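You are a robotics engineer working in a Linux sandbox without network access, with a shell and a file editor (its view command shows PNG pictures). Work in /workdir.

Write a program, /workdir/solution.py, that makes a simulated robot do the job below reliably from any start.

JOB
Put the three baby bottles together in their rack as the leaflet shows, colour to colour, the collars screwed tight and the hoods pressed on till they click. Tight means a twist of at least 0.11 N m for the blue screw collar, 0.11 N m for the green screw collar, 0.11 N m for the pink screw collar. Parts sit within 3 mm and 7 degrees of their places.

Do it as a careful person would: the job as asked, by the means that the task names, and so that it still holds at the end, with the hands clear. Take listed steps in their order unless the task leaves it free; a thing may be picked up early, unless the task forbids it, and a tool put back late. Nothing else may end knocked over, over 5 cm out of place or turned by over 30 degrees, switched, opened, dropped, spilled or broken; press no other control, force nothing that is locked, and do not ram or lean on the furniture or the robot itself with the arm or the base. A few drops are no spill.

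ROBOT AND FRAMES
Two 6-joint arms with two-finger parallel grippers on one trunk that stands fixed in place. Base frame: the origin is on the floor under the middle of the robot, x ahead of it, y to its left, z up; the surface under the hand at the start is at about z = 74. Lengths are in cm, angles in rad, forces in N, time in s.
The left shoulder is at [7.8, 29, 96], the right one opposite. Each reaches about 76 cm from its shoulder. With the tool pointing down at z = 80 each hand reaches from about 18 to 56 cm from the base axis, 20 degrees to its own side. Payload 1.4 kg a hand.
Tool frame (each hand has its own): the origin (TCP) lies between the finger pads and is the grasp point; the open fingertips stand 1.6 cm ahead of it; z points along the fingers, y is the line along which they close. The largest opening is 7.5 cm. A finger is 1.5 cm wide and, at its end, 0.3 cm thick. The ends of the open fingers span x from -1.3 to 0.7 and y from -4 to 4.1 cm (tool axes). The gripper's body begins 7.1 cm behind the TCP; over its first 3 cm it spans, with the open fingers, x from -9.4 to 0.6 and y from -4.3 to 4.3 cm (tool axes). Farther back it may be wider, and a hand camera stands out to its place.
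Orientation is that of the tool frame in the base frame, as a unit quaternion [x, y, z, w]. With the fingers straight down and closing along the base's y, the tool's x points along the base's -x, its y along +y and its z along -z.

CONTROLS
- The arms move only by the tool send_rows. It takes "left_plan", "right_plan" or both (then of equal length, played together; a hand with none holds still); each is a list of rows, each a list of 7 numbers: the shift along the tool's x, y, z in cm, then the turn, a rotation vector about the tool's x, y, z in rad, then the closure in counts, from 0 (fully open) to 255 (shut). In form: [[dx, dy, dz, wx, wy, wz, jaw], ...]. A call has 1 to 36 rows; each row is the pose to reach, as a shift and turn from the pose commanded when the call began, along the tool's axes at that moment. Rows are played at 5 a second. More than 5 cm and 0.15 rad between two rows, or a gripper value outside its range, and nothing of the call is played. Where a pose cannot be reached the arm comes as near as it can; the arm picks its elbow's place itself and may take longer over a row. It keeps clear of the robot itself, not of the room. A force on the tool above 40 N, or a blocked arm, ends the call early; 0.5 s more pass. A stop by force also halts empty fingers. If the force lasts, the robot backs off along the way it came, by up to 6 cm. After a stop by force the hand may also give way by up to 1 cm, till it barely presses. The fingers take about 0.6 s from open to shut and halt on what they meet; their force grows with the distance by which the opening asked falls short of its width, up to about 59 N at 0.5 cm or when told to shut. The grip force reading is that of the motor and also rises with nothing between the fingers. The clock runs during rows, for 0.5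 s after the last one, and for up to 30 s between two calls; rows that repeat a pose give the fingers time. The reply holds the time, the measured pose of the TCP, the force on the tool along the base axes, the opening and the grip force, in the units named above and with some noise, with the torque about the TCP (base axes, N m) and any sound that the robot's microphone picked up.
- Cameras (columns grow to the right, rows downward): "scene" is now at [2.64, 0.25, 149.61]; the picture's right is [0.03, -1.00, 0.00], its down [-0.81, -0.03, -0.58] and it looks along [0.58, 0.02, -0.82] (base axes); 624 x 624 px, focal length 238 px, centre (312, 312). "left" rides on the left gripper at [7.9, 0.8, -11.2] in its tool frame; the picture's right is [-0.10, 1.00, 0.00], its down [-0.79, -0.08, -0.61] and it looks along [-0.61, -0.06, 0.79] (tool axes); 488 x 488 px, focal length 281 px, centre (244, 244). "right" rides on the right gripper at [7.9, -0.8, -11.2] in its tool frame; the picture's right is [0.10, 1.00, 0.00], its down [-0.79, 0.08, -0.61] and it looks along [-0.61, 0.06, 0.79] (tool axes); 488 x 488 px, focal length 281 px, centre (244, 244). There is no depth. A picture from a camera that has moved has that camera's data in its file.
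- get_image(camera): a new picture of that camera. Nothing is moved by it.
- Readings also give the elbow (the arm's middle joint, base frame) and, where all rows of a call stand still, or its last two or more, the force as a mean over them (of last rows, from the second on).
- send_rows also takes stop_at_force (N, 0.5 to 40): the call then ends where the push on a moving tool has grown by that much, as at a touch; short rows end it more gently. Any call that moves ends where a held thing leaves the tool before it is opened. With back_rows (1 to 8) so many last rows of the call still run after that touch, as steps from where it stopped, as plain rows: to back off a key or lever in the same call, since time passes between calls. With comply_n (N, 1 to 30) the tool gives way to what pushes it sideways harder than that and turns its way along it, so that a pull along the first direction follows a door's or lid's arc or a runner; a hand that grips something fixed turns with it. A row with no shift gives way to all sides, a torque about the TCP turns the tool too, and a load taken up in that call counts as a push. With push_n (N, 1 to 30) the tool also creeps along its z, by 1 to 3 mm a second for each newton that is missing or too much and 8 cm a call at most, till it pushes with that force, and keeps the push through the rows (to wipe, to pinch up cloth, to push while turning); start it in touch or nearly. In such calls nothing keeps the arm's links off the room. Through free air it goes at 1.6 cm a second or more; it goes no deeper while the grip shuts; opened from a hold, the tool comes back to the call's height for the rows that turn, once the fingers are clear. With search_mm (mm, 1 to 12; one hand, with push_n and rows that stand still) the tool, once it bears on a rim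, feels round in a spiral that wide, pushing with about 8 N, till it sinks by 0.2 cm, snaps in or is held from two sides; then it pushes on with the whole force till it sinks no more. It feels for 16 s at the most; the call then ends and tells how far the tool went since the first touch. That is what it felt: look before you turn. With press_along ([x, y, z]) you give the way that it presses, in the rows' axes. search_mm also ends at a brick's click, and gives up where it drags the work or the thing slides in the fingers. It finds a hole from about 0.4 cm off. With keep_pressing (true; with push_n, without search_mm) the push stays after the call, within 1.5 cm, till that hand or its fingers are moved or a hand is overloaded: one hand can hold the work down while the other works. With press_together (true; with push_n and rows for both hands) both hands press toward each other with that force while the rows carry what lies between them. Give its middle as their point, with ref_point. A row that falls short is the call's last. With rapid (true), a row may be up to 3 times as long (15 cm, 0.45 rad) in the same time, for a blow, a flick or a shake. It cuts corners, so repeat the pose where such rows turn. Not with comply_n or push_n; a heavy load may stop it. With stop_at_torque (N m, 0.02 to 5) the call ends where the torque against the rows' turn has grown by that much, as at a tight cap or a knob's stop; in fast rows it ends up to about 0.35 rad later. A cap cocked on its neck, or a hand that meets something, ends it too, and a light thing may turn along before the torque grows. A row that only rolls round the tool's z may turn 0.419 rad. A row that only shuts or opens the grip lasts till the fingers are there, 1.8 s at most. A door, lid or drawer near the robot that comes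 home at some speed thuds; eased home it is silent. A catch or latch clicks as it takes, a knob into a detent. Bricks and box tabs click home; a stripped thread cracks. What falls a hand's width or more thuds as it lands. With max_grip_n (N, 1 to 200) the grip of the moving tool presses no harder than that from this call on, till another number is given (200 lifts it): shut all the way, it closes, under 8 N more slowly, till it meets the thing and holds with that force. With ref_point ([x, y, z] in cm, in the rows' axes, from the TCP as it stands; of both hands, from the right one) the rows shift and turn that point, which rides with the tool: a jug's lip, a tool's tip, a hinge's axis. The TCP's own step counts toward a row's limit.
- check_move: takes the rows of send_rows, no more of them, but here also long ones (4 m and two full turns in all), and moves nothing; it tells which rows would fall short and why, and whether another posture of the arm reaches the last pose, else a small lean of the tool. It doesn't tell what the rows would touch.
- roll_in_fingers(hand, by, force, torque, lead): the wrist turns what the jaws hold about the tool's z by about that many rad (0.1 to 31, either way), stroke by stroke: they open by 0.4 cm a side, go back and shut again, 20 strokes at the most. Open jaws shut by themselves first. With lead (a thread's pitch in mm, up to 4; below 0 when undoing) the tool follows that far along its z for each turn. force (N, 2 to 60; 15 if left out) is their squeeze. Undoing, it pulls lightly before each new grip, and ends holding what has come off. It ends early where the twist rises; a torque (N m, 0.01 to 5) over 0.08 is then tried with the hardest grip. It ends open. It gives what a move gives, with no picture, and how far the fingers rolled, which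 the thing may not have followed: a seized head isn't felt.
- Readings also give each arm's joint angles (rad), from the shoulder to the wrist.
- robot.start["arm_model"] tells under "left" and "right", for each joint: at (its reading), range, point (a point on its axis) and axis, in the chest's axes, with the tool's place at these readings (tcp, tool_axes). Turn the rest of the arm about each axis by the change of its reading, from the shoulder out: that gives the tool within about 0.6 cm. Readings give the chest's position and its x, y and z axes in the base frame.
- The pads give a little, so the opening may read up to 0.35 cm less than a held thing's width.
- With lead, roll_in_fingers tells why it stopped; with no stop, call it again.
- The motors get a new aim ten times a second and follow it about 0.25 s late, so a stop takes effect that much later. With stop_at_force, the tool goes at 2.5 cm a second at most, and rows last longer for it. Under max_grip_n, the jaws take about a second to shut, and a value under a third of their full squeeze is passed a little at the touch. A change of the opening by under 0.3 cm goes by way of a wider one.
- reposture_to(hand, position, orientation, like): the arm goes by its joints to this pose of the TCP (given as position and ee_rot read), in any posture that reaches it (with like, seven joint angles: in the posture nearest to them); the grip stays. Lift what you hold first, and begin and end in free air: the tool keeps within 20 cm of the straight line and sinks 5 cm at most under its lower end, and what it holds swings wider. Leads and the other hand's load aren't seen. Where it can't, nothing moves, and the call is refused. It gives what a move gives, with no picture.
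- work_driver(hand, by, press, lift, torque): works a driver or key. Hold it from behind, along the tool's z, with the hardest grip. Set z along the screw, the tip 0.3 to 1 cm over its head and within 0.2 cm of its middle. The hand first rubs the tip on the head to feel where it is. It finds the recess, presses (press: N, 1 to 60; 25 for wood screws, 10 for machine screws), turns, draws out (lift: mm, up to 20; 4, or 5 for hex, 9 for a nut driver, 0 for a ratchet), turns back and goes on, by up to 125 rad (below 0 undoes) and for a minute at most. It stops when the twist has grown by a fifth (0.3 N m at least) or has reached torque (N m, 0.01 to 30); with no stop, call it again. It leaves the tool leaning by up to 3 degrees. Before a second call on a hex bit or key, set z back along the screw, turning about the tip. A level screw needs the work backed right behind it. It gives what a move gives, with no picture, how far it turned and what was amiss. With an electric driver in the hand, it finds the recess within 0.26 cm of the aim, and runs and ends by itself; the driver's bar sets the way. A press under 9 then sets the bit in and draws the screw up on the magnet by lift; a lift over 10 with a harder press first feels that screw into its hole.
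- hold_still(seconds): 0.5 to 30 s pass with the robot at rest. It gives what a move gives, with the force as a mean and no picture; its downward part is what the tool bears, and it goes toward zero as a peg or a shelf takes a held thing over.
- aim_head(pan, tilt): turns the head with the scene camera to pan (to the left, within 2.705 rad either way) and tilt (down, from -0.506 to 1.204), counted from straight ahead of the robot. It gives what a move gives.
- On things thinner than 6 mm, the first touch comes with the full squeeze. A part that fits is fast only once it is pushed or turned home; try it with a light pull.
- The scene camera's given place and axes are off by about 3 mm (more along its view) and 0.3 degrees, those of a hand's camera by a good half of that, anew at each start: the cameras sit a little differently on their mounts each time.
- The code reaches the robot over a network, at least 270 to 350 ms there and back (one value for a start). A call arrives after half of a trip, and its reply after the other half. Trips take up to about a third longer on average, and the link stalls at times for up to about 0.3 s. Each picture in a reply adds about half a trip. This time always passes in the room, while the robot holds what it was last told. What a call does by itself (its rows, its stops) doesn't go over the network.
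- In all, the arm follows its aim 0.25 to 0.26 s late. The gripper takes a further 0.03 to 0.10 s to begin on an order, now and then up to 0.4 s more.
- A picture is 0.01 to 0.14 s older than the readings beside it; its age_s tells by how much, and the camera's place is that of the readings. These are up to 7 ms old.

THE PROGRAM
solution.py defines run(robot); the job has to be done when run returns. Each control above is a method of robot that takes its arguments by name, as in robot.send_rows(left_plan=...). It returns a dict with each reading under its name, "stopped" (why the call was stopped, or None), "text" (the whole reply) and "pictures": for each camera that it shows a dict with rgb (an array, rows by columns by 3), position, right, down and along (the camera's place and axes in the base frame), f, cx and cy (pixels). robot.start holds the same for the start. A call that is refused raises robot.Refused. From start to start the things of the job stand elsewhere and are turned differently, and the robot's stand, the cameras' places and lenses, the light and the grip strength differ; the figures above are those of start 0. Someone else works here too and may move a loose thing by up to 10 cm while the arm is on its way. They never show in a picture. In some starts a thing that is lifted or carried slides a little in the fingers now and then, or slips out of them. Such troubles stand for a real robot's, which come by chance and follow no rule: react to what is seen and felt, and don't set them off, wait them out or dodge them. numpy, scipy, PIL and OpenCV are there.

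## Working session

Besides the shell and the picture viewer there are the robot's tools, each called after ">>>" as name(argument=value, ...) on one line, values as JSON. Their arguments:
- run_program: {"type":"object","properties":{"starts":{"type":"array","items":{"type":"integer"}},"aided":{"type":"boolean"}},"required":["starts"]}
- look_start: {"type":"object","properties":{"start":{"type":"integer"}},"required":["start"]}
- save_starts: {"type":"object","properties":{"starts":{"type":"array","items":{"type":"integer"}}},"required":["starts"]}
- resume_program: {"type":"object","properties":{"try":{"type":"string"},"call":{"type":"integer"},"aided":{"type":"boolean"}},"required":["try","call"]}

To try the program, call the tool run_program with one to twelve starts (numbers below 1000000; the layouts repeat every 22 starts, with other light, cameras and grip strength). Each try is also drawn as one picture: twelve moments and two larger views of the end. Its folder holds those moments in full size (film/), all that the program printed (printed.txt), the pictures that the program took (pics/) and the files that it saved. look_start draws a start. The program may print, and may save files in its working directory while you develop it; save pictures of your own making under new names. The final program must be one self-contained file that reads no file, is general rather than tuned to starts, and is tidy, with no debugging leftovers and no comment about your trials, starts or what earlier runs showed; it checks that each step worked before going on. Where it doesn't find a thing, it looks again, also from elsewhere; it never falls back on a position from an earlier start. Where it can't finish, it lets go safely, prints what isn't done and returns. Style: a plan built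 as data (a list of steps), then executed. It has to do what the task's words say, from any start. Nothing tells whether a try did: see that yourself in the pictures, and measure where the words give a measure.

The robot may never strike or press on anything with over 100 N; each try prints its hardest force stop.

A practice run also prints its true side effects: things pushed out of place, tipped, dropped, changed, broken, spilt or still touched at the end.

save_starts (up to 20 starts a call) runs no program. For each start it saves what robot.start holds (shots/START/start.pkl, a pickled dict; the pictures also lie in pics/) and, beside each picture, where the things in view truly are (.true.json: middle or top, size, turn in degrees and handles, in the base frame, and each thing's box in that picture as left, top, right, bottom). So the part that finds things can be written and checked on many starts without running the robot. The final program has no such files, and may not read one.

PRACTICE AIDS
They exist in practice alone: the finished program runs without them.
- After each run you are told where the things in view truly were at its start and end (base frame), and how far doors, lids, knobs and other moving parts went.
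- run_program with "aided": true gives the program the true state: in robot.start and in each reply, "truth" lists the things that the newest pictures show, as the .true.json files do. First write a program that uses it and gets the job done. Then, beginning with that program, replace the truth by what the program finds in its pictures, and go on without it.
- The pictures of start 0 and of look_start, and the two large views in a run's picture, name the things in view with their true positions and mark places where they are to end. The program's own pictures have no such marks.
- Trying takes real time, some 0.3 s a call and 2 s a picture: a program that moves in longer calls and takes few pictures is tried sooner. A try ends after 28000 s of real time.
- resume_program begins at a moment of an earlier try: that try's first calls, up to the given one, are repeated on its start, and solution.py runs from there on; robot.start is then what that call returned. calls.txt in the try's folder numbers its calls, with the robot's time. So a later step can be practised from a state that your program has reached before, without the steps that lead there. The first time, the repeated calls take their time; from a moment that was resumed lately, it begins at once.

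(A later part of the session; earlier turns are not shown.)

```bash
cd /workdir && cat src/80_job.py src/90_run.py
```

```text
# ---------------------------------------------------------------------------
# The skills: finding, picking, putting, screwing and pressing, each with its check.
# ---------------------------------------------------------------------------

PARTS = Counter([(kind, colour if kind in ("bottle", "collar", "hood") else None)
                 for kind in ("collar", "hood", "insert", "bottle", "teat", "tube") for colour in COLOURS])

# What each part rests on, and how high above the foot of that.
SEATS = {"tube": ("bottle", 2.0), "insert": ("tube", 8.07), "teat": ("tube", 7.97), "collar": ("bottle", 9.3), "hood": ("collar", 1.95)}
THREAD_DEPTH = 0.65

# Rounds of pictures by either hand: a point (from the rack, toward the hand's own side), distance, lean and side.
ROUNDS = [
    [(-7, 10, 40, 0, 0), (-8, 42, 40, 0, 0), (20, 40, 40, 10, 0), (8, 22, 38, 20, 0), (0, 10, 42, 50, 25)],
    [(-14, 22, 30, -10, 0), (-10, 50, 30, 0, -30), (12, 48, 30, 20, -30), (22, 34, 30, 40, 30), (10, 8, 30, 35, 0)],
]
CLOSE_LOOKS = [(34, 5, 0), (30, 30, 35), (30, 30, -35)]

# Spreads of a pose (cm and rad) after what may have happened to it.
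SURVEYED = np.array([0.45, 0.45, 0.12, 0.07, 0.07, 0.07])
NUDGED = np.array([0.25, 0.25, 0.05, 0.04, 0.04, 0.05])
LET_GO = np.array([0.15, 0.15, 0.25, 0.04, 0.04, 0.01])
SEATED = np.array([0.05, 0.05, 0.01, 0.004, 0.004, 0.001])
PINCHED = np.array([0.2, 0.2, 0.2, 0.04, 0.07, 0.04])
SLID = np.array([0.5, 0.1, 0.5, 0.05, 0.2, 0.05])

CARRY_GRIP, SCREW_GRIP, SCREW_PRESS, TIGHT_TWIST = 20, 45, 16, 0.25
HOOD_PRESSES = (10, 17, 24, 31)


def change(a, b, height):
    """How far the point at this height on the axis lies apart in two poses, and how far the axes are turned."""
    return norm(pos(a @ shift(0, 0, height)) - pos(b @ shift(0, 0, height))), angle_between(a[:3, 2], b[:3, 2])


class Job:
    def __init__(self, robot):
        self.robot, self.world = robot, World(robot)
        self.stacks = {colour: {} for colour in COLOURS}
        self.last_seen = None

    # Finding.

    def survey(self):
        world = self.world
        for arm in world.arms:
            world.park(arm)
        for pan, tilt in ((0, 1.0), (0.25, 0.85), (-0.25, 0.85)):
            self.robot.aim_head(pan=pan, tilt=tilt)
            view = world.view()
            if world.furnish(view):
                return self.search([view])
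        raise Trouble("the rack is not to be seen")

    def missing(self):
        return PARTS - Counter((thing.kind, thing.colour) for thing in self.world.things)

    def search(self, views):
        """Look for the missing parts: first where one was last seen, then all over the table."""
        world, rack = self.world, pos(self.world.rack.local)
        tours = [[(arm, rack + [x, y * arm.side, 0], far, lean, turn * arm.side) for arm in world.arms for x, y, far, lean, turn in looks]
                 for looks in ROUNDS]
        if self.last_seen is not None:
            spot = self.last_seen * [1, 1, 0] + TABLE * UP
            tours.insert(0, [(min(world.arms, key=lambda arm: norm(spot - arm.base)), spot, *look) for look in CLOSE_LOOKS])
        self.last_seen = None
        for tour in tours:
            for arm, *look in tour:
                world.park(world.other(arm))
                fit = world.peer(arm, *look)
                views = views[-15:] + [fit.view] * (fit is not None)
            finder = Finder(views, world.furniture, world.things, world.spots(0.6))
            for (kind, colour), count in self.missing().items():
                for thing in finder.find(kind, colour, count, 0.36 if tour is tours[-1] else 0.42):
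                    world.add(thing, SURVEYED)
            if not self.missing():
                return

    def forget(self, thing, trouble):
        self.last_seen = thing.middle()
        if thing.holder:
            thing.holder.held = None
        self.world.things.remove(thing)
        raise Trouble(f"the {thing} {trouble}")

    def seek(self, thing, view, radius, least):
        """Move a thing to a clearly better match within radius, if there is one. Returns the score where it then lies."""
        steps = np.arange(-radius, radius + 0.1, 0.5)
        finder = Finder([view], self.world.furniture, [other for other in self.world.things if other is not thing and not other.holder],
                        thing.middle() + grid(steps, steps, [0]))
        for match in finder.find(thing.kind, thing.colour, 1, max(least, finder.score(thing, [view]) + 0.02)):
            apart, turned = change(thing.local, match.local, thing.shape.height / 2)
            if apart > 0.4 or turned > rad(10):
                thing.local = match.local
                self.world.estimate.reset(thing, thing.scatter(NUDGED))
            finder.known.remove(match)
        return finder.score(thing, [view])

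    def confirm(self, arm, thing):
        """Look at a loose part from close by: do it and its neighbours lie as expected?"""
        world = self.world
        before = {other: other.local for other in world.things if other.kind in SHAPES and not other.seated}
        world.loosen(thing, NUDGED)
        fit = world.look(arm, [thing])
        if self.seek(thing, fit.view, 2, 0.36) < 0.33 and self.seek(thing, fit.view, 13, 0.45) < 0.33:
            self.forget(thing, "is not where it was")
        for other in before:
            if other is not thing and fit.count[other] > 20 and fit.support[other] < 0.35:
                self.seek(other, fit.view, 13, 0.5)
        apart, turned = change(before[thing], thing.local, thing.shape.height / 2)
        return apart < 1 and turned < rad(10) and all(norm(pos(pose) - pos(other.local)) < 2 for other, pose in before.items())

    # Taking a part to its seat.

    def seat_of(self, kind, colour):
        if kind == "bottle":
            return shift(pos(self.world.rack.local @ shift(0, (1 - COLOURS.index(colour)) * RING_PITCH, PLATE.height)))
        under, height = SEATS[kind]
        under = self.stacks[colour][under]
        return shift(*under.point(under.shape.height)[:2], under.local[2, 3] + height)

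    def sits(self, thing, colour, above=0.0):
        """Whether a part stands on its seat, or at most so far above it."""
        miss = thing.middle() - pos(self.seat_of(thing.kind, colour)) - thing.shape.middle
        return norm(miss[:2]) < 0.3 + 0.15 * above and -0.5 < miss[2] < above + 0.35 and angle_between(thing.pose()[:3, 2], UP) < rad(7 + 2 * above)

    def planner(self, thing, colour):
        return Planner(self.world, thing, self.seat_of(thing.kind, colour), list(self.stacks[colour].values()))

    def part_for(self, kind, colour):
        """The part that goes to this seat; like parts are shared out so that their ways are easy."""
        def candidates():
            return [thing for thing in self.world.things if thing.kind == kind and thing.colour in (None, colour) and not thing.seated]

        if not candidates():
            self.search([])
        things = candidates()
        if not things:
            raise Trouble(f"no {kind} was found for the {colour} bottle")
        if len(things) == 1:
            return things[0]
        seats = [colour] + [other for other in COLOURS if other != colour and kind not in self.stacks[other] and SEATS[kind][0] in self.stacks[other]]
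        costs = [[min(self.planner(thing, seat).cheapest()[0], 15) for thing in things] for seat in seats[:len(things)]]
        return things[linear_sum_assignment(np.multiply(costs, [[1.1]] + [[1]] * (len(costs) - 1)))[1][0]]

    def seat(self, kind, colour):
        thing = self.part_for(kind, colour)
        for _ in range(14):
            leg = self.planner(thing, colour).first_leg()
            if not thing.holder:
                self.pick(thing, leg)
            elif not leg.final:
                self.set_down(thing, leg)
            elif self.set_in(thing, leg, colour):
                self.stacks[colour][kind] = thing
                return
        raise Trouble(f"the {thing} does not get to its seat")

    def spread_for(self, arm, tools, width, ignore):
        """An opening that leaves the fingers room both to the part and to its neighbours."""
        q = arm.solve(np.array(tools)[:, None])[0]
        return min(np.minimum(OPEN, opening(width) + np.array([0, 0.35, 0.7])),
                   key=lambda spread: hindrance(self.world, arm, q, spread, ignore)[0] + 2 * crowding((spread - width) / 2))

    def pick(self, thing, leg):
        world, arm = self.world, leg.arm

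        def goal(back=np.inf):
            tool = thing.pose() @ leg.grip
            way = approach(tool, apply(thing.pose(), thing.shape.rims))
            return shift(way * min(1, back / norm(way))) @ tool

        world.park(world.other(arm))
        world.travel(arm, goal(), self.spread_for(arm, [goal(0), goal(1.5), goal(3)], leg.width, [thing]))
        if not self.confirm(arm, thing):
            return
        arm.follow(arm.straight(goal(1.2)))
        before = thing.local
        world.loosen(thing, 0.4 * NUDGED)
        if world.look(arm, [thing]).support[thing] < 0.3 or change(before, thing.local, leg.grip[2, 3])[0] > 0.8:
            return arm.withdraw(pos(goal()) - pos(arm.tool()))
        arm.follow(arm.straight(goal(0), 0.5), free=False)
        arm.settle(goal(0), 0.15, 0.12, 2, free=False)
        arm.close(CARRY_GRIP)
        if not max(0.3, leg.width - 0.8) < arm.width < leg.width + 0.5:
            arm.open(opening(max(leg.width, arm.width)))
            arm.withdraw(pos(goal()) - pos(arm.tool()))
            raise Trouble(f"the fingers missed the {thing}")
        world.attach(arm, thing, PINCHED)
        arm.doubt = leg.doubt
        arm.withdraw(LIFT * UP)
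        self.check_hold(arm)

    def check_hold(self, arm, spread=0.3 * PINCHED):
        """See that the part is still between the fingers, and how it sits there; whether that is as it was."""
        thing, before = arm.held, arm.held.local
        for doubt in (spread, SLID, 2 * SLID):
            if arm.width < max(0.3, 0.45 * arm.gripped):
                self.forget(thing, "slipped out of the fingers")
            self.world.loosen(thing, doubt)
            fit = self.world.look(arm, [thing])
            if fit.support[thing] > 0.4:
                apart, turned = change(before, thing.local, thing.shape.height / 2)
                return apart < 0.4 and turned < rad(6)
            thing.local = before
        raise Trouble(f"the {thing} cannot be made out in the fingers")

    def release(self, arm, pose, spread):
        """Let go of a part that will come to rest at pose, and lift the hand clear of it."""
        thing = arm.held
        arm.open(self.spread_for(arm, [arm.tool()], arm.width + 0.1, [other for other in self.world.things if other.seated and
                                                                      norm((other.middle() - thing.middle())[:2]) < 2]))
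        self.world.detach(arm, pose, spread)
        arm.withdraw((apply(pose, thing.shape.rims)[:, 2].max() + 3.2 - arm.tool()[2, 3]) * UP)

    def set_down(self, thing, leg):
        world, arm = self.world, leg.arm
        world.travel(arm, shift(LIFT * UP) @ leg.target @ inv(thing.local))
        if self.check_hold(arm, 0.5 * SLID):
            arm.follow(arm.straight(shift(leg.fall * UP) @ leg.target @ inv(thing.local), 0.7), free=False)
            self.release(arm, leg.rest, NUDGED)

    def set_in(self, thing, leg, colour):
        """Lower a part into its seat and let go; whether it then sits there."""
        world, arm = self.world, leg.arm
        first, *others, last = STATIONS[thing.kind]

        def goal(back, height):
            return over_seat(self.seat_of(thing.kind, colour) @ leg.target @ inv(thing.local), back, height)

        world.travel(arm, goal(*first))
        if not self.check_hold(arm, 0.5 * SLID):
            return False
        for station in others:
            arm.follow(arm.straight(goal(*station), 1.5))
            self.check_hold(arm)
            arm.settle(goal(*station), 0.3, 0.4, 2, pos(thing.local))
        for attempt in range(4):
            arm.follow(arm.straight(goal(*last)))
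            for _ in range(2):
                self.check_hold(arm)
                before = thing.point(0)
                arm.settle(goal(*last), 0.07, 0.25, 3, pos(thing.local))
                if norm(thing.point(0) - before) < 0.15:
                    break
            arm.follow(arm.straight(goal(0, leg.fall), 0.4), free=False)
            self.check_hold(arm)
            if self.sits(thing, colour, leg.fall):
                break
        else:
            arm.withdraw(first[1] * UP)
            raise Trouble(f"the {thing} does not go into its seat")
        self.release(arm, self.seat_of(thing.kind, colour), LET_GO)
        if world.look(arm, [thing]).support[thing] < 0.3:
            self.forget(thing, "did not stay in its seat")
        if self.sits(thing, colour):
            self.fasten(thing, self.seat_of(thing.kind, colour)[2, 3])
        return thing.seated

    def fasten(self, thing, height):
        thing.local, thing.seated = shift(*thing.middle()[:2], height), True
        self.world.estimate.reset(thing, thing.scatter(SEATED))

    # Working on a seated part.

    def stance_at(self, colour, kind, grips, width, spans):
        """The easiest of these grips on a seated part, with an arm and a run of spins that turns clockwise."""
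        world, stack, choices = self.world, self.stacks[colour], []
        for arm in world.arms:
            for grip in grips:
                q, costs = effort(arm, shift(pos(stack[kind].local) + np.outer([0, 5], UP))[:, None] @ rot(2, SPINS) @ grip)
                costs += hindrance(world, arm, q, width, list(stack.values()))
                for span in spans:
                    runs = np.arange(len(SPINS))[:, None] - np.arange(span)
                    worth = costs[runs].max(1) + costs[runs].mean(1) + 100 / span
                    choices.append((worth.min(), arm, grip, runs[worth.argmin()] * SPINS[1]))
        cost, arm, grip, spins = min(choices, key=lambda choice: choice[0])
        if np.isinf(cost):
            raise Trouble(f"no hand gets at the {colour} {kind}")
        world.park(world.other(arm))
        return arm, grip, spins

    def screw(self, kind, colour):
        """Turn the collar stroke by stroke, pressing so that the bottle stays put, till it is down and twice resists."""
        world, collar, spread = self.world, self.stacks[colour][kind], 6.8
        arm, grip, spins = self.stance_at(colour, kind, pinch_pose(1.45, 0.7, rad(np.arange(0, 49, 8))), spread, (10, 13, 16, 19, 22))

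        def goal(spin, height=0):
            return shift(pos(collar.local) + height * UP) @ rot(2, spin) @ grip

        world.travel(arm, goal(spins[0], 5), spread)
        world.look(arm)
        arm.follow(arm.straight(goal(spins[0])))
        firm, home = 0, self.seat_of(kind, colour)[2, 3] - THREAD_DEPTH
        for _ in range(int(2 * np.pi * 4.5 / (spins[0] - spins[-1]))):
            world.loosen(collar, [0.05, 0.05, 0.1, 0.005, 0.005, 0])
            world.look(arm, [collar])
            if firm >= 2 and collar.local[2, 3] < home + 0.25:
                self.fasten(collar, home)
                return arm.withdraw(7 * UP)
            arm.settle(goal(spins[0]), 0.15, 0.25, 2)
            arm.close(SCREW_GRIP)
            if abs(arm.width - 2 * collar.shape.radius) > 0.6:
                raise Trouble(f"the fingers missed the {collar}")
            path = arm.solve(goal(spins))[0]
            load = arm.load(path, -SCREW_PRESS * UP)
            arm.send(arm.q + np.outer([0.25, 0.5, 0.75, 1], load[0]))
            arm.follow(path, load, free=False)
            firm = firm + 1 if arm.torque[2] > TIGHT_TWIST else 0
            arm.send(arm.q + np.outer([0.6, 0.3, 0], load[-1]))
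            arm.open(spread)
            arm.follow(arm.solve(goal(spins[::-1]))[0])
        raise Trouble(f"the {collar} does not come tight")

    def press(self, kind, colour):
        """Push on the top of the hood with shut fingertips, harder and harder, till it clicks."""
        world, hood = self.world, self.stacks[colour][kind]
        grips = pinch_pose(hood.shape.height, 1.6, rad(np.arange(0, 49, 8))) @ shift(-0.5, 0, 0)
        arm, grip, (spin,) = self.stance_at(colour, kind, grips, 0, (1,))

        def goal(height):
            return shift(pos(hood.local) + height * UP) @ rot(2, spin) @ grip

        world.travel(arm, goal(3), 0)
        world.look(arm)
        arm.follow(arm.straight(goal(0.6)))
        world.look(arm)
        arm.settle(goal(0.6), 0.15, 0.25, 2)
        arm.clicked = False
        arm.follow(arm.straight(goal(0), 0.4), free=False)
        q, last = arm.solve(goal(-0.2))[0], 0
        for force in HOOD_PRESSES:
            if not arm.clicked:
                arm.follow([q] * 4, np.outer(np.linspace(last, force, 5)[1:], arm.load(q, -UP)), free=False)
                last = force
        arm.withdraw(3 * UP)
        world.loosen(hood, LET_GO)
        world.look(arm, [hood])
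        if not arm.clicked or not self.sits(hood, colour):
            raise Trouble(f"the {hood} does not click home")

    def free_hands(self):
        """After trouble: set down what is still held, open the fingers and lift the hands off the work."""
        for arm in self.world.arms:
            if arm.held:
                arm.close(CARRY_GRIP)
                for _ in range(3):
                    if arm.held:
                        self.check_hold(arm, SLID)
                        self.set_down(arm.held, Planner(self.world, arm.held, arm.held.pose(), []).aside())
            elif arm.tool()[2, 3] < TABLE + 20:
                if arm.jaw == 255:
                    arm.open(opening(arm.width))
                arm.withdraw(5 * UP)

    def finish(self):
        for arm in self.world.arms:
            self.world.park(arm)
# ---------------------------------------------------------------------------
# The plan, in the leaflet's order, and its execution.
# ---------------------------------------------------------------------------

Step = namedtuple("Step", "skill kind colour")
LAYERS = [("seat", "bottle"), ("seat", "tube"), ("seat", "insert"), ("seat", "teat"),
          ("seat", "collar"), ("screw", "collar"), ("seat", "hood"), ("press", "hood")]
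PLAN = [Step(skill, kind, colour) for skill, kind in LAYERS for colour in COLOURS]
ATTEMPTS = 6


def attempt(job, skill, *arguments):
    """Carry out one skill; returns what went wrong, or None."""
    try:
        getattr(job, skill)(*arguments)
    except (Trouble, job.robot.Refused) as trouble:
        return trouble


def execute(job, plan):
    """Work through the plan; a step that fails twice is put off till the end of its layer. Returns the steps not done."""
    waiting, failures, undone = list(plan), Counter(), []
    while waiting:
        step = waiting.pop(0)
        if any(other.colour == step.colour for other in undone):
            undone.append(step)
        elif trouble := attempt(job, *step):
            print(f"{step.skill} {step.kind} ({step.colour}): {trouble}")
            failures[step] += 1
            if attempt(job, "free_hands"):
                attempt(job, "free_hands")
            if failures[step] == ATTEMPTS:
                undone.append(step)
            else:
                waiting.insert(0 if failures[step] % 2 else sum(other[:2] == step[:2] for other in waiting), step)
    return undone


def run(robot):
    job = Job(robot)
    trouble = attempt(job, "survey")
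    if trouble:
        print(f"survey: {trouble}")
    undone = execute(job, PLAN) if job.world.furniture else PLAN
    attempt(job, "finish")
    for step in undone:
        print(f"not done: {step.skill} {step.kind} ({step.colour})")
```

```bash
cd /workdir && cat devhook.py build.py; wc runs/025_start*/log.txt
```

```text
# ---- development hook ----
import pickle, os, time as _time, traceback, zlib
np.set_printoptions(precision=2, suppress=True, linewidth=200)
import sys as _sys, types as _types
_S = _types.ModuleType('S'); _sys.modules['S'] = _S
for _n, _v in list(globals().items()):
    if isinstance(_v, type) and _v.__module__ == __name__:
        _v.__module__ = 'S'; setattr(_S, _n, _v)
LOG = open('log.txt', 'a', buffering=1)
def log(*a): print(*a, file=LOG)
class Rec:
    def __init__(s, r, n=0): s.r = r; s.start = r.start; s.Refused = r.Refused; s.n = n; s.t = 0; s.truth = None; s.f = open('calls.pkl', 'ab')
    def __getattr__(s, k):
        def call(**a):
            try: r = getattr(s.r, k)(**a)
            except s.Refused as e: log(f'  #{s.n} !! REFUSED', k, e); raise
            s.n += 1; s.t = r.get('time', s.t)
            if r.get('truth') and k == 'get_image': s.truth = r['truth']
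            extra = [l for l in r['text'].split('\n') if not l.startswith(('left_', 'right_', 'time', 'chest', 'head', 'left joints', 'right joints', 'taken'))]
            if extra or r.get('stopped'): log(f'  #{s.n} t={s.t} !!', r.get('stopped') or '', *extra)
            s.last = r
            return r
        return call
def _shared(): return dict(SHAPES, RING=RING, POST=POST, PLATE=PLATE, BOARD=BOARD, LEAFLET=LEAFLET)
def snapshot(obj, name):
    ids = {id(v): k for k, v in _shared().items()}
    class P(pickle.Pickler):
        def persistent_id(s, o): return 'robot' if isinstance(o, Rec) else ids.get(id(o))
    with open(name, 'wb') as f: P(f).dump(obj)
def restore(name, robot=None):
    class U(pickle.Unpickler):
        def persistent_load(s, k): return robot if k == 'robot' else _shared()[k]
    return U(open(name, 'rb')).load()
def overlay(fit, rgb, sc=2):
    v = fit.view; im = cv2.resize(np.ascontiguousarray(rgb[..., ::-1]), None, fx=sc, fy=sc, interpolation=cv2.INTER_CUBIC)
    for t in fit.things:
        P = fit.edges(t)[0]
        if len(P):
            col = (0, 0, 255) if fit.support.get(t, 0) < .5 else (0, 255, 255)
            for a, b in (v.project(P) + .5) * sc:
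                if 0 <= a < im.shape[1] - 1 and 0 <= b < im.shape[0] - 1: im[int(b):int(b) + 2, int(a):int(a) + 2] = col
    return im
_follow = Arm.follow
def follow(s, path, load=0.0, *a, **k):
    q0, sag = s.q, s.extra_lead.copy(); _follow(s, path, load, *a, **k)
    pickle.dump(dict(n=s.robot.n, arm=s.name, q0=q0, path=np.array(path), cmd=s.command, q=s.q, sag=sag, heading=s.heading, load=load, F=s.force, T=s.torque, held=str(s.held)), s.robot.f); s.robot.f.flush()
    d = difference(s.tool(path[-1]), s.tool())
    log(f'  #{s.robot.n} t={s.robot.t} {s.name[0]} {len(path)}r at', pos(s.tool()), 'miss', d[:3], 'dq', np.round((s.q - path[-1]) * 1e3).astype(int), 'F', s.force, 'T', s.torque, 'w', s.width)
Arm.follow = follow
_view = World.view
PIC = [None]
def view(s, arm=None):
    os.makedirs('snap', exist_ok=True); rob = s.robot
    v = _view(s, arm); p = PIC[0] = rob.last['pictures'][arm.name if arm else 'scene']
    snapshot((s, arm, dict(p, rgb=cv2.imencode('.png', p['rgb'])[1]), rob.truth), f'snap/{rob.n:04d}.pkl')
    return v
World.view = view
_commit = Fit.commit
def tilt_of(T): return np.degrees(angle_between(T[:3, 2], UP))
def commit(s):
    _commit(s); w = s.view; rob = ROBOT[0]
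    cv2.imwrite(f'snap/{rob.n:04d}.jpg', overlay(s, PIC[0]['rgb']))
    msg = ''
    if w.arm:
        d = w.arm.error_map(w.q) @ s.total[s.estimate.blocks[w.arm]]; msg = f'{w.arm.name[0]} dp {d[:3]} dw {np.degrees(d[3:]).round(1)}'
    moved = [f'{t}:{s.total[s.estimate.blocks[t]][:3]}/{np.degrees(norm(s.total[s.estimate.blocks[t]][3:])):.0f}d s{s.support[t]:.2f}n{s.count[t]}' for t in sorted(s.things, key=lambda t: t is not FOCUS[0]) if t is FOCUS[0] or norm(s.total[s.estimate.blocks[t]][:3]) > .3]
    log(f'  #{rob.n} LOOK q={s.quality():.2f} n={sum(s.count.values())}', msg, *moved[:3], truth_note(FOCUS[0]))
Fit.commit = commit
ROBOT = [None]; FOCUS = [None]
def kind_of(n): return 'hood' if 'hood' in n else n.split()[-1]
def truth_note(thing):
    if thing is None: return ''
    c = [t for t in ROBOT[0].truth or [] if kind_of(t['name']) == thing.kind and norm(thing.middle() - t['centre']) < 4]
    return ' '.join(f"ERR {thing.middle() - t['centre']} t{tilt_of(thing.pose()):.0f}/{t['tilt']}" for t in c)
def wrap(cls, name, before=None, after=None):
    f = getattr(cls, name)
    def g(*a, **k):
        if before: before(*a)
        r = f(*a, **k)
        if after: after(r, *a)
        return r
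    setattr(cls, name, g)
def say(leg): return f"{leg.arm.name} lean {np.degrees(np.arctan2(-leg.grip[2,0],-leg.grip[2,2])):.0f} w{leg.width:.2f} d{leg.doubt:g} final {leg.final} fall {leg.fall:.2f} rest {pos(leg.rest)} t{tilt_of(leg.rest):.0f}"
def focus(j, t, leg, *a, what=''): FOCUS[0] = t; log(what, t, t.middle(), f't{tilt_of(t.pose()):.0f}', say(leg))
for _n in ('pick', 'set_down', 'set_in'): wrap(Job, _n, lambda *a, _n=_n: focus(*a, what=_n.upper()))
for _n in ('screw', 'press'): wrap(Job, _n, lambda j, k, c: FOCUS.__setitem__(0, j.stacks[c][k]))
wrap(Planner, 'cheapest', after=lambda r, p: r[0] > 7 and log(f'   plan {p.thing} cost {r[0]:.1f} legs {len(r[1])} sites {len(p.sites)}'))
wrap(Job, 'seek', after=lambda r, j, t, v, rad_, least: log(f'   seek {t} r{rad_} -> {r:.2f}', t.middle(), f't{tilt_of(t.pose()):.0f}'))
wrap(Job, 'sits', after=lambda r, j, t, c, *a: log('   sits', r, t, t.middle() - pos(j.seat_of(t.kind, c)) - t.shape.middle, f't{tilt_of(t.pose()):.1f}', *a))
wrap(Job, 'stance_at', after=lambda r, *a: log('   stance', r[0].name, f'lean {np.degrees(np.arccos(-r[1][2,2])):.0f}', np.degrees(r[2][[0, -1]])))
wrap(Arm, 'close', after=lambda r, a, f: log(f'  #{a.robot.n} closed', a.width, a.robot.last[a.name + '_grasp_force']))
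wrap(Job, 'search', after=lambda r, j, v: log('FOUND', *[f'{t}{t.middle()[:2].round().astype(int)}t{tilt_of(t.pose()):.0f}' for t in j.world.things if t.kind in SHAPES and not t.seated], 'MISSING', dict(j.missing())))
_attempt = attempt
def attempt(job, skill, *a):
    n = job.robot.n; log('STEP', skill, *a, f'#{n} t={job.robot.t} cpu={_time.process_time():.0f}')
    snapshot((job, (skill, *a)), f'step{n:04d}.pkl')
    r = _attempt(job, skill, *a)
    if r: log('TROUBLE', skill, *a, r); log(''.join(traceback.format_tb(r.__traceback__)[1:]).count('\n') and ' < '.join(f'{f.name}:{f.lineno}' for f in traceback.extract_tb(r.__traceback__) if f.name != 'g'))
    return r
_run = run
def run(robot):
    ROBOT[0] = Rec(robot); _run(ROBOT[0]); log('END', f't={ROBOT[0].t} cpu={_time.process_time():.0f}')
def resume(robot, run_, n, until=None):
    rob = ROBOT[0] = Rec(robot, n); job, step = restore(f'/workdir/runs/{run_}/step{n:04d}.pkl', rob)
    if until is False: return job
    plan = [s for s in PLAN[PLAN.index(step) // 3 * 3:until] if s.skill != 'seat' and PLAN.index(s) >= PLAN.index(step) or s.skill == 'seat' and s.kind not in job.stacks[s.colour]]
    log('UNDONE', execute(job, plan)); attempt(job, 'finish')
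import glob,sys,os
src='\n\n'.join(open(f).read().strip()+'\n' for f in sorted(glob.glob('/workdir/'+os.environ.get('SRC','src')+'/[0-9]*.py')))
if 'SRC' not in os.environ: open('/workdir/S.py','w').write(src)
if len(sys.argv)>1:
    if sys.argv[1]=='final': open('/workdir/solution.py','w').write(src)
    else: open('/workdir/solution.py','w').write(src+'\n\n'+open('/workdir/devhook.py').read()+'\n\n'+open(sys.argv[1]).read())
  1490  34203 168942 runs/025_start0/log.txt
  1525  36701 178649 runs/025_start4/log.txt
  1916  43462 213907 runs/025_start8/log.txt
  4931 114366 561498 total
```

```bash
cd /workdir && for s in 0 4 8; do echo == $s; grep -E "^(STEP|TROUBLE|END)" runs/025_start$s/log.txt | cut -c1-110 | awk '{printf "%s | ", $0} END {print ""}' | sed 's/STEP //g; s/cpu=[0-9]*//g' ; done
```

```text
== 0
survey #0 t=0  | seat bottle blue #25 t=42.2  | TROUBLE seat bottle blue the blue bottle does not go into its seat | free_hands #80 t=147.7  | seat bottle blue #88 t=161.8  | seat bottle green #112 t=198.7  | TROUBLE seat bottle green the green bottle does not go into its seat | free_hands #155 t=271.4  | seat bottle green #163 t=286.6  | seat bottle pink #187 t=329.1  | seat tube blue #211 t=366.7  | seat tube green #237 t=414.8  | seat tube pink #259 t=457.4  | seat insert blue #313 t=553.0  | seat insert green #339 t=596.4  | seat insert pink #391 t=677.1  | seat teat blue #415 t=720.3  | TROUBLE seat teat blue the teat does not go into its seat | free_hands #462 t=794.6  | seat teat blue #470 t=810.6  | seat teat green #496 t=854.9  | seat teat pink #517 t=891.8  | seat collar blue #539 t=928.6  | seat collar green #566 t=976.4  | TROUBLE seat collar green the green collar does not go into its seat | free_hands #615 t=1058.7  | seat collar green #623 t=1076.8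  | TROUBLE seat collar green the green collar does not go into its seat | free_hands #682 t=1198.7  | seat collar pink #690 t=1214.7  | seat collar green #710 t=1252.5  | screw collar blue #770 t=1348.3  | screw collar green #844 t=1511.4  | screw collar pink #922 t=1682.3  | seat hood blue #996 t=1840.8  | seat hood green #1022 t=1885.1  | seat hood pink #1060 t=1947.5  | TROUBLE seat hood pink no grip takes the pink hood to its seat | free_hands #1060 t=1947.5  | seat hood pink #1061 t=1950.9  | TROUBLE seat hood pink no grip takes the pink hood to its seat | free_hands #1061 t=1950.9  | seat hood pink #1061 t=1950.9  | TROUBLE seat hood pink no grip takes the pink hood to its seat | free_hands #1061 t=1950.9  | seat hood pink #1061 t=1950.9  | TROUBLE seat hood pink no grip takes the pink hood to its seat | free_hands #1061 t=1950.9  | seat hood pink #1061 t=1950.9  | TROUBLE seat hood pink no grip takes the pink hood to its seat | free_hands #1061 t=1950.9  | seat hood pink #1061 t=1950.9  | TROUBLE seat hood pink no grip takes the pink hood to its seat | free_hands #1061 t=1950.9  | press hood blue #1061 t=1950.9  | TROUBLE press hood blue the blue hood does not click home | free_hands #1075 t=1978.4  | press hood blue #1075 t=1978.4  | TROUBLE press hood blue the blue hood does not click home | free_hands #1088 t=1999.1  | press hood green #1091 t=2004.8  | TROUBLE press hood green the green hood does not click home | free_hands #1104 t=2025.1  | press hood green #1107 t=2030.4  | TROUBLE press hood green the left arm was stopped: stopped in row 4 (left hand): the arm was blocked (hand on  | free_hands #1117 t=2046.3  | press hood blue #1120 t=2051.1  | TROUBLE press hood blue the left arm was stopped: stopped in row 5 (left hand): the arm was blocked (hand on s |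 free_hands #1132 t=2070.4  | press hood blue #1135 t=2075.2  | TROUBLE press hood blue the blue hood does not click home | free_hands #1148 t=2094.8  | press hood green #1148 t=2094.8  | TROUBLE press hood green the right arm was stopped: stopped in row 4 (right hand): the arm was blocked (hand o | free_hands #1160 t=2119.5  | press hood green #1163 t=2124.3  | TROUBLE press hood green the right arm was stopped: stopped in row 5 (right hand): the arm was blocked (hand o | free_hands #1174 t=2142.7  | press hood blue #1177 t=2147.6  | TROUBLE press hood blue the blue hood does not click home | free_hands #1192 t=2174.8  | press hood blue #1195 t=2180.4  | TROUBLE press hood blue the blue hood does not click home | free_hands #1207 t=2199.0  | press hood green #1210 t=2204.6  | TROUBLE press hood green the green hood does not click home | free_hands #1223 t=2225.1  | press hood green #1226 t=2230.6  | TROUBLE press hood green the green hood does not click home | free_hands #1239 t=2250.5  | finish #1242 t=2256.6  | END t=2260.2  | 
== 4
survey #0 t=0  | seat bottle blue #25 t=42.1  | seat bottle green #49 t=99.1  | seat bottle pink #72 t=138.7  | TROUBLE seat bottle pink the pink bottle does not go into its seat | free_hands #120 t=220.4  | seat bottle pink #128 t=238.0  | TROUBLE seat bottle pink the pink bottle does not go into its seat | free_hands #176 t=316.4  | seat bottle pink #187 t=336.1  | seat tube blue #220 t=394.3  | seat tube green #248 t=447.4  | TROUBLE seat tube green the way is out of reach | free_hands #251 t=460.3  | seat tube green #252 t=463.5  | seat tube pink #313 t=593.7  | TROUBLE seat tube pink the tube does not go into its seat | free_hands #359 t=677.3  | seat tube pink #367 t=694.7  | TROUBLE seat tube pink the tube does not go into its seat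 | free_hands #410 t=771.8  | seat tube pink #418 t=791.7  | TROUBLE seat tube pink the tube does not go into its seat | free_hands #463 t=867.7  | seat tube pink #471 t=884.5  | seat insert blue #497 t=933.6  | seat insert green #519 t=971.2  | TROUBLE seat insert green the insert does not go into its seat | free_hands #566 t=1045.7  | seat insert green #574 t=1061.4  | seat insert pink #601 t=1104.0  | seat teat blue #640 t=1167.2  | seat teat green #668 t=1218.1  | TROUBLE seat teat green the left arm was stopped: stopped in row 1 (left hand): the held thing left the tool;  | free_hands #676 t=1234.0  | seat teat green #679 t=1238.8  | TROUBLE seat teat green the teat does not go into its seat | free_hands #723 t=1307.8  | seat teat pink #731 t=1323.5  | TROUBLE seat teat pink the fingers missed the teat | free_hands #743 t=1349.7  | seat teat pink #744 t=1352.1  | TROUBLE seat teat pink the fingers missed the teat | free_hands #755 t=1370.8  | seat teat green #756 t=1373.1  | TROUBLE seat teat green the teat does not go into its seat | free_hands #799 t=1443.6  | seat teat green #807 t=1458.7  | TROUBLE seat teat green the teat does not go into its seat | free_hands #848 t=1523.3  | seat teat pink #856 t=1538.9  | TROUBLE seat teat pink the fingers missed the teat | free_hands #868 t=1563.0  | seat teat pink #869 t=1565.3  | TROUBLE seat teat pink the fingers missed the teat | free_hands #879 t=1582.3  | seat teat green #880 t=1584.5  | TROUBLE seat teat green the teat does not go into its seat | free_hands #931 t=1666.6  | seat teat green #939 t=1681.9  | TROUBLE seat teat green the teat does not go into its seat | free_hands #987 t=1757.5  | seat teat pink #995 t=1773.3  | TROUBLE seat teat pink the fingers missed the teat | free_hands #1005 t=1797.0  | seat teat pink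 #1006 t=1799.3  | TROUBLE seat teat pink the fingers missed the teat | free_hands #1016 t=1816.7  | seat collar blue #1017 t=1818.9  | TROUBLE seat collar blue the blue collar does not go into its seat | free_hands #1066 t=1902.7  | seat collar blue #1074 t=1919.0  | screw collar blue #1097 t=1960.4  | seat hood blue #1159 t=2104.5  | press hood blue #1185 t=2150.3  | TROUBLE press hood blue the blue hood does not click home | free_hands #1198 t=2174.9  | press hood blue #1198 t=2174.9  | TROUBLE press hood blue the blue hood does not click home | free_hands #1211 t=2195.6  | press hood blue #1211 t=2195.6  | TROUBLE press hood blue the left arm was stopped: stopped in row 5 (left hand): the arm was blocked (hand on s | free_hands #1222 t=2213.9  | press hood blue #1225 t=2219.6  | TROUBLE press hood blue the blue hood does not click home | free_hands #1237 t=2237.2  | press hood blue #1237 t=2237.2  | TROUBLE press hood blue the blue hood does not click home | free_hands #1249 t=2256.4  | press hood blue #1249 t=2256.4  | TROUBLE press hood blue the left arm was stopped: stopped in row 5 (left hand): the arm was blocked (hand on s | free_hands #1258 t=2272.2  | finish #1261 t=2277.8  | END t=2281.9  | 
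== 8
survey #0 t=0  | seat bottle blue #25 t=42.1  | seat bottle green #52 t=114.1  | TROUBLE seat bottle green the green bottle does not go into its seat | free_hands #100 t=192.2  | seat bottle green #108 t=207.3  | TROUBLE seat bottle green the green bottle does not go into its seat | free_hands #156 t=283.6  | seat bottle pink #164 t=298.4  | seat bottle green #190 t=343.8  | TROUBLE seat bottle green the green bottle does not go into its seat | free_hands #239 t=421.6  | seat bottle green #247 t=436.8  | seat tube blue #272 t=476.7  | seat tube green #300 t=525.7  | seat tube pink #326 t=573.8  | seat insert blue #355 t=622.4  | TROUBLE seat insert blue the insert does not go into its seat | free_hands #393 t=685.0  | seat insert blue #401 t=701.8  | TROUBLE seat insert blue the insert does not go into its seat | free_hands #440 t=759.6  | seat insert green #448 t=774.9  | seat insert pink #473 t=814.0  | seat insert blue #497 t=853.9  | TROUBLE seat insert blue the insert does not go into its seat | free_hands #533 t=909.9  | seat insert blue #541 t=925.8  | seat teat blue #564 t=959.6  | seat teat green #604 t=1023.2  | seat teat pink #629 t=1067.8  | seat collar blue #658 t=1115.8  | TROUBLE seat collar blue the blue collar does not go into its seat | free_hands #701 t=1191.8  | seat collar blue #709 t=1209.3  | seat collar green #737 t=1260.1  | seat collar pink #762 t=1306.4  | TROUBLE seat collar pink the pink collar does not go into its seat | free_hands #814 t=1396.0  | seat collar pink #822 t=1413.0  | TROUBLE seat collar pink the pink collar does not go into its seat | free_hands #860 t=1476.5  | seat collar pink #868 t=1492.5  | TROUBLE seat collar pink the pink collar does not go into its seat | free_hands #910 t=1560.8  | seat collar pink #918 t=1577.4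  | TROUBLE seat collar pink the pink collar does not go into its seat | free_hands #963 t=1650.7  | seat collar pink #974 t=1680.3  | screw collar blue #996 t=1718.8  | screw collar green #1061 t=1871.5  | screw collar pink #1146 t=2057.8  | seat hood blue #1223 t=2226.9  | seat hood green #1247 t=2270.9  | seat hood pink #1277 t=2325.9  | press hood blue #1301 t=2369.7  | TROUBLE press hood blue the left arm was stopped: stopped in row 4 (left hand): the arm was blocked (hand on s | free_hands #1313 t=2394.0  | press hood blue #1316 t=2398.8  | TROUBLE press hood blue the blue hood does not click home | free_hands #1330 t=2420.2  | press hood green #1330 t=2420.2  | TROUBLE press hood green the left arm was stopped: stopped in row 5 (left hand): the arm was blocked (hand on  | free_hands #1341 t=2438.9  | press hood green #1344 t=2443.8  | TROUBLE press hood green the left arm was stopped: stopped in row 5 (left hand): the arm was blocked (hand on  | free_hands #1354 t=2459.3  | press hood pink #1357 t=2464.1  | TROUBLE press hood pink the right arm was stopped: stopped in row 5 (right hand): the arm was blocked (hand on | free_hands #1369 t=2488.6  | press hood pink #1372 t=2493.4  | TROUBLE press hood pink the right arm was stopped: stopped in row 5 (right hand): the arm was blocked (hand on | free_hands #1382 t=2509.4  | press hood blue #1385 t=2514.2  | TROUBLE press hood blue the blue hood does not click home | free_hands #1400 t=2541.5  | press hood blue #1400 t=2541.5  | TROUBLE press hood blue the blue hood does not click home | free_hands #1413 t=2562.9  | press hood green #1413 t=2562.9  | TROUBLE press hood green the green hood does not click home | free_hands #1426 t=2585.8  | press hood green #1426 t=2585.8  | TROUBLE press hood green the green hood does not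 click home | free_hands #1439 t=2607.8  | press hood pink #1439 t=2607.8  | TROUBLE press hood pink the right arm was stopped: stopped in row 5 (right hand): the arm was blocked (hand on | free_hands #1449 t=2629.6  | press hood pink #1452 t=2634.3  | TROUBLE press hood pink the right arm was stopped: stopped in row 5 (right hand): the arm was blocked (hand on | free_hands #1464 t=2653.5  | press hood blue #1467 t=2658.4  | TROUBLE press hood blue the blue hood does not click home | free_hands #1482 t=2686.9  | press hood blue #1482 t=2686.9  | TROUBLE press hood blue the blue hood does not click home | free_hands #1495 t=2709.5  | press hood green #1495 t=2709.5  | TROUBLE press hood green the green hood does not click home | free_hands #1508 t=2733.6  | press hood green #1508 t=2733.6  | TROUBLE press hood green the green hood does not click home | free_hands #1521 t=2757.1  | press hood pink #1521 t=2757.1  | TROUBLE press hood pink the right arm was stopped: stopped in row 4 (right hand): the arm was blocked (hand on | free_hands #1532 t=2780.1  | press hood pink #1535 t=2784.7  | TROUBLE press hood pink the right arm was stopped: stopped in row 4 (right hand): the arm was blocked (hand on | free_hands #1546 t=2801.8  | finish #1549 t=2806.6  | END t=2811.4  | 
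```

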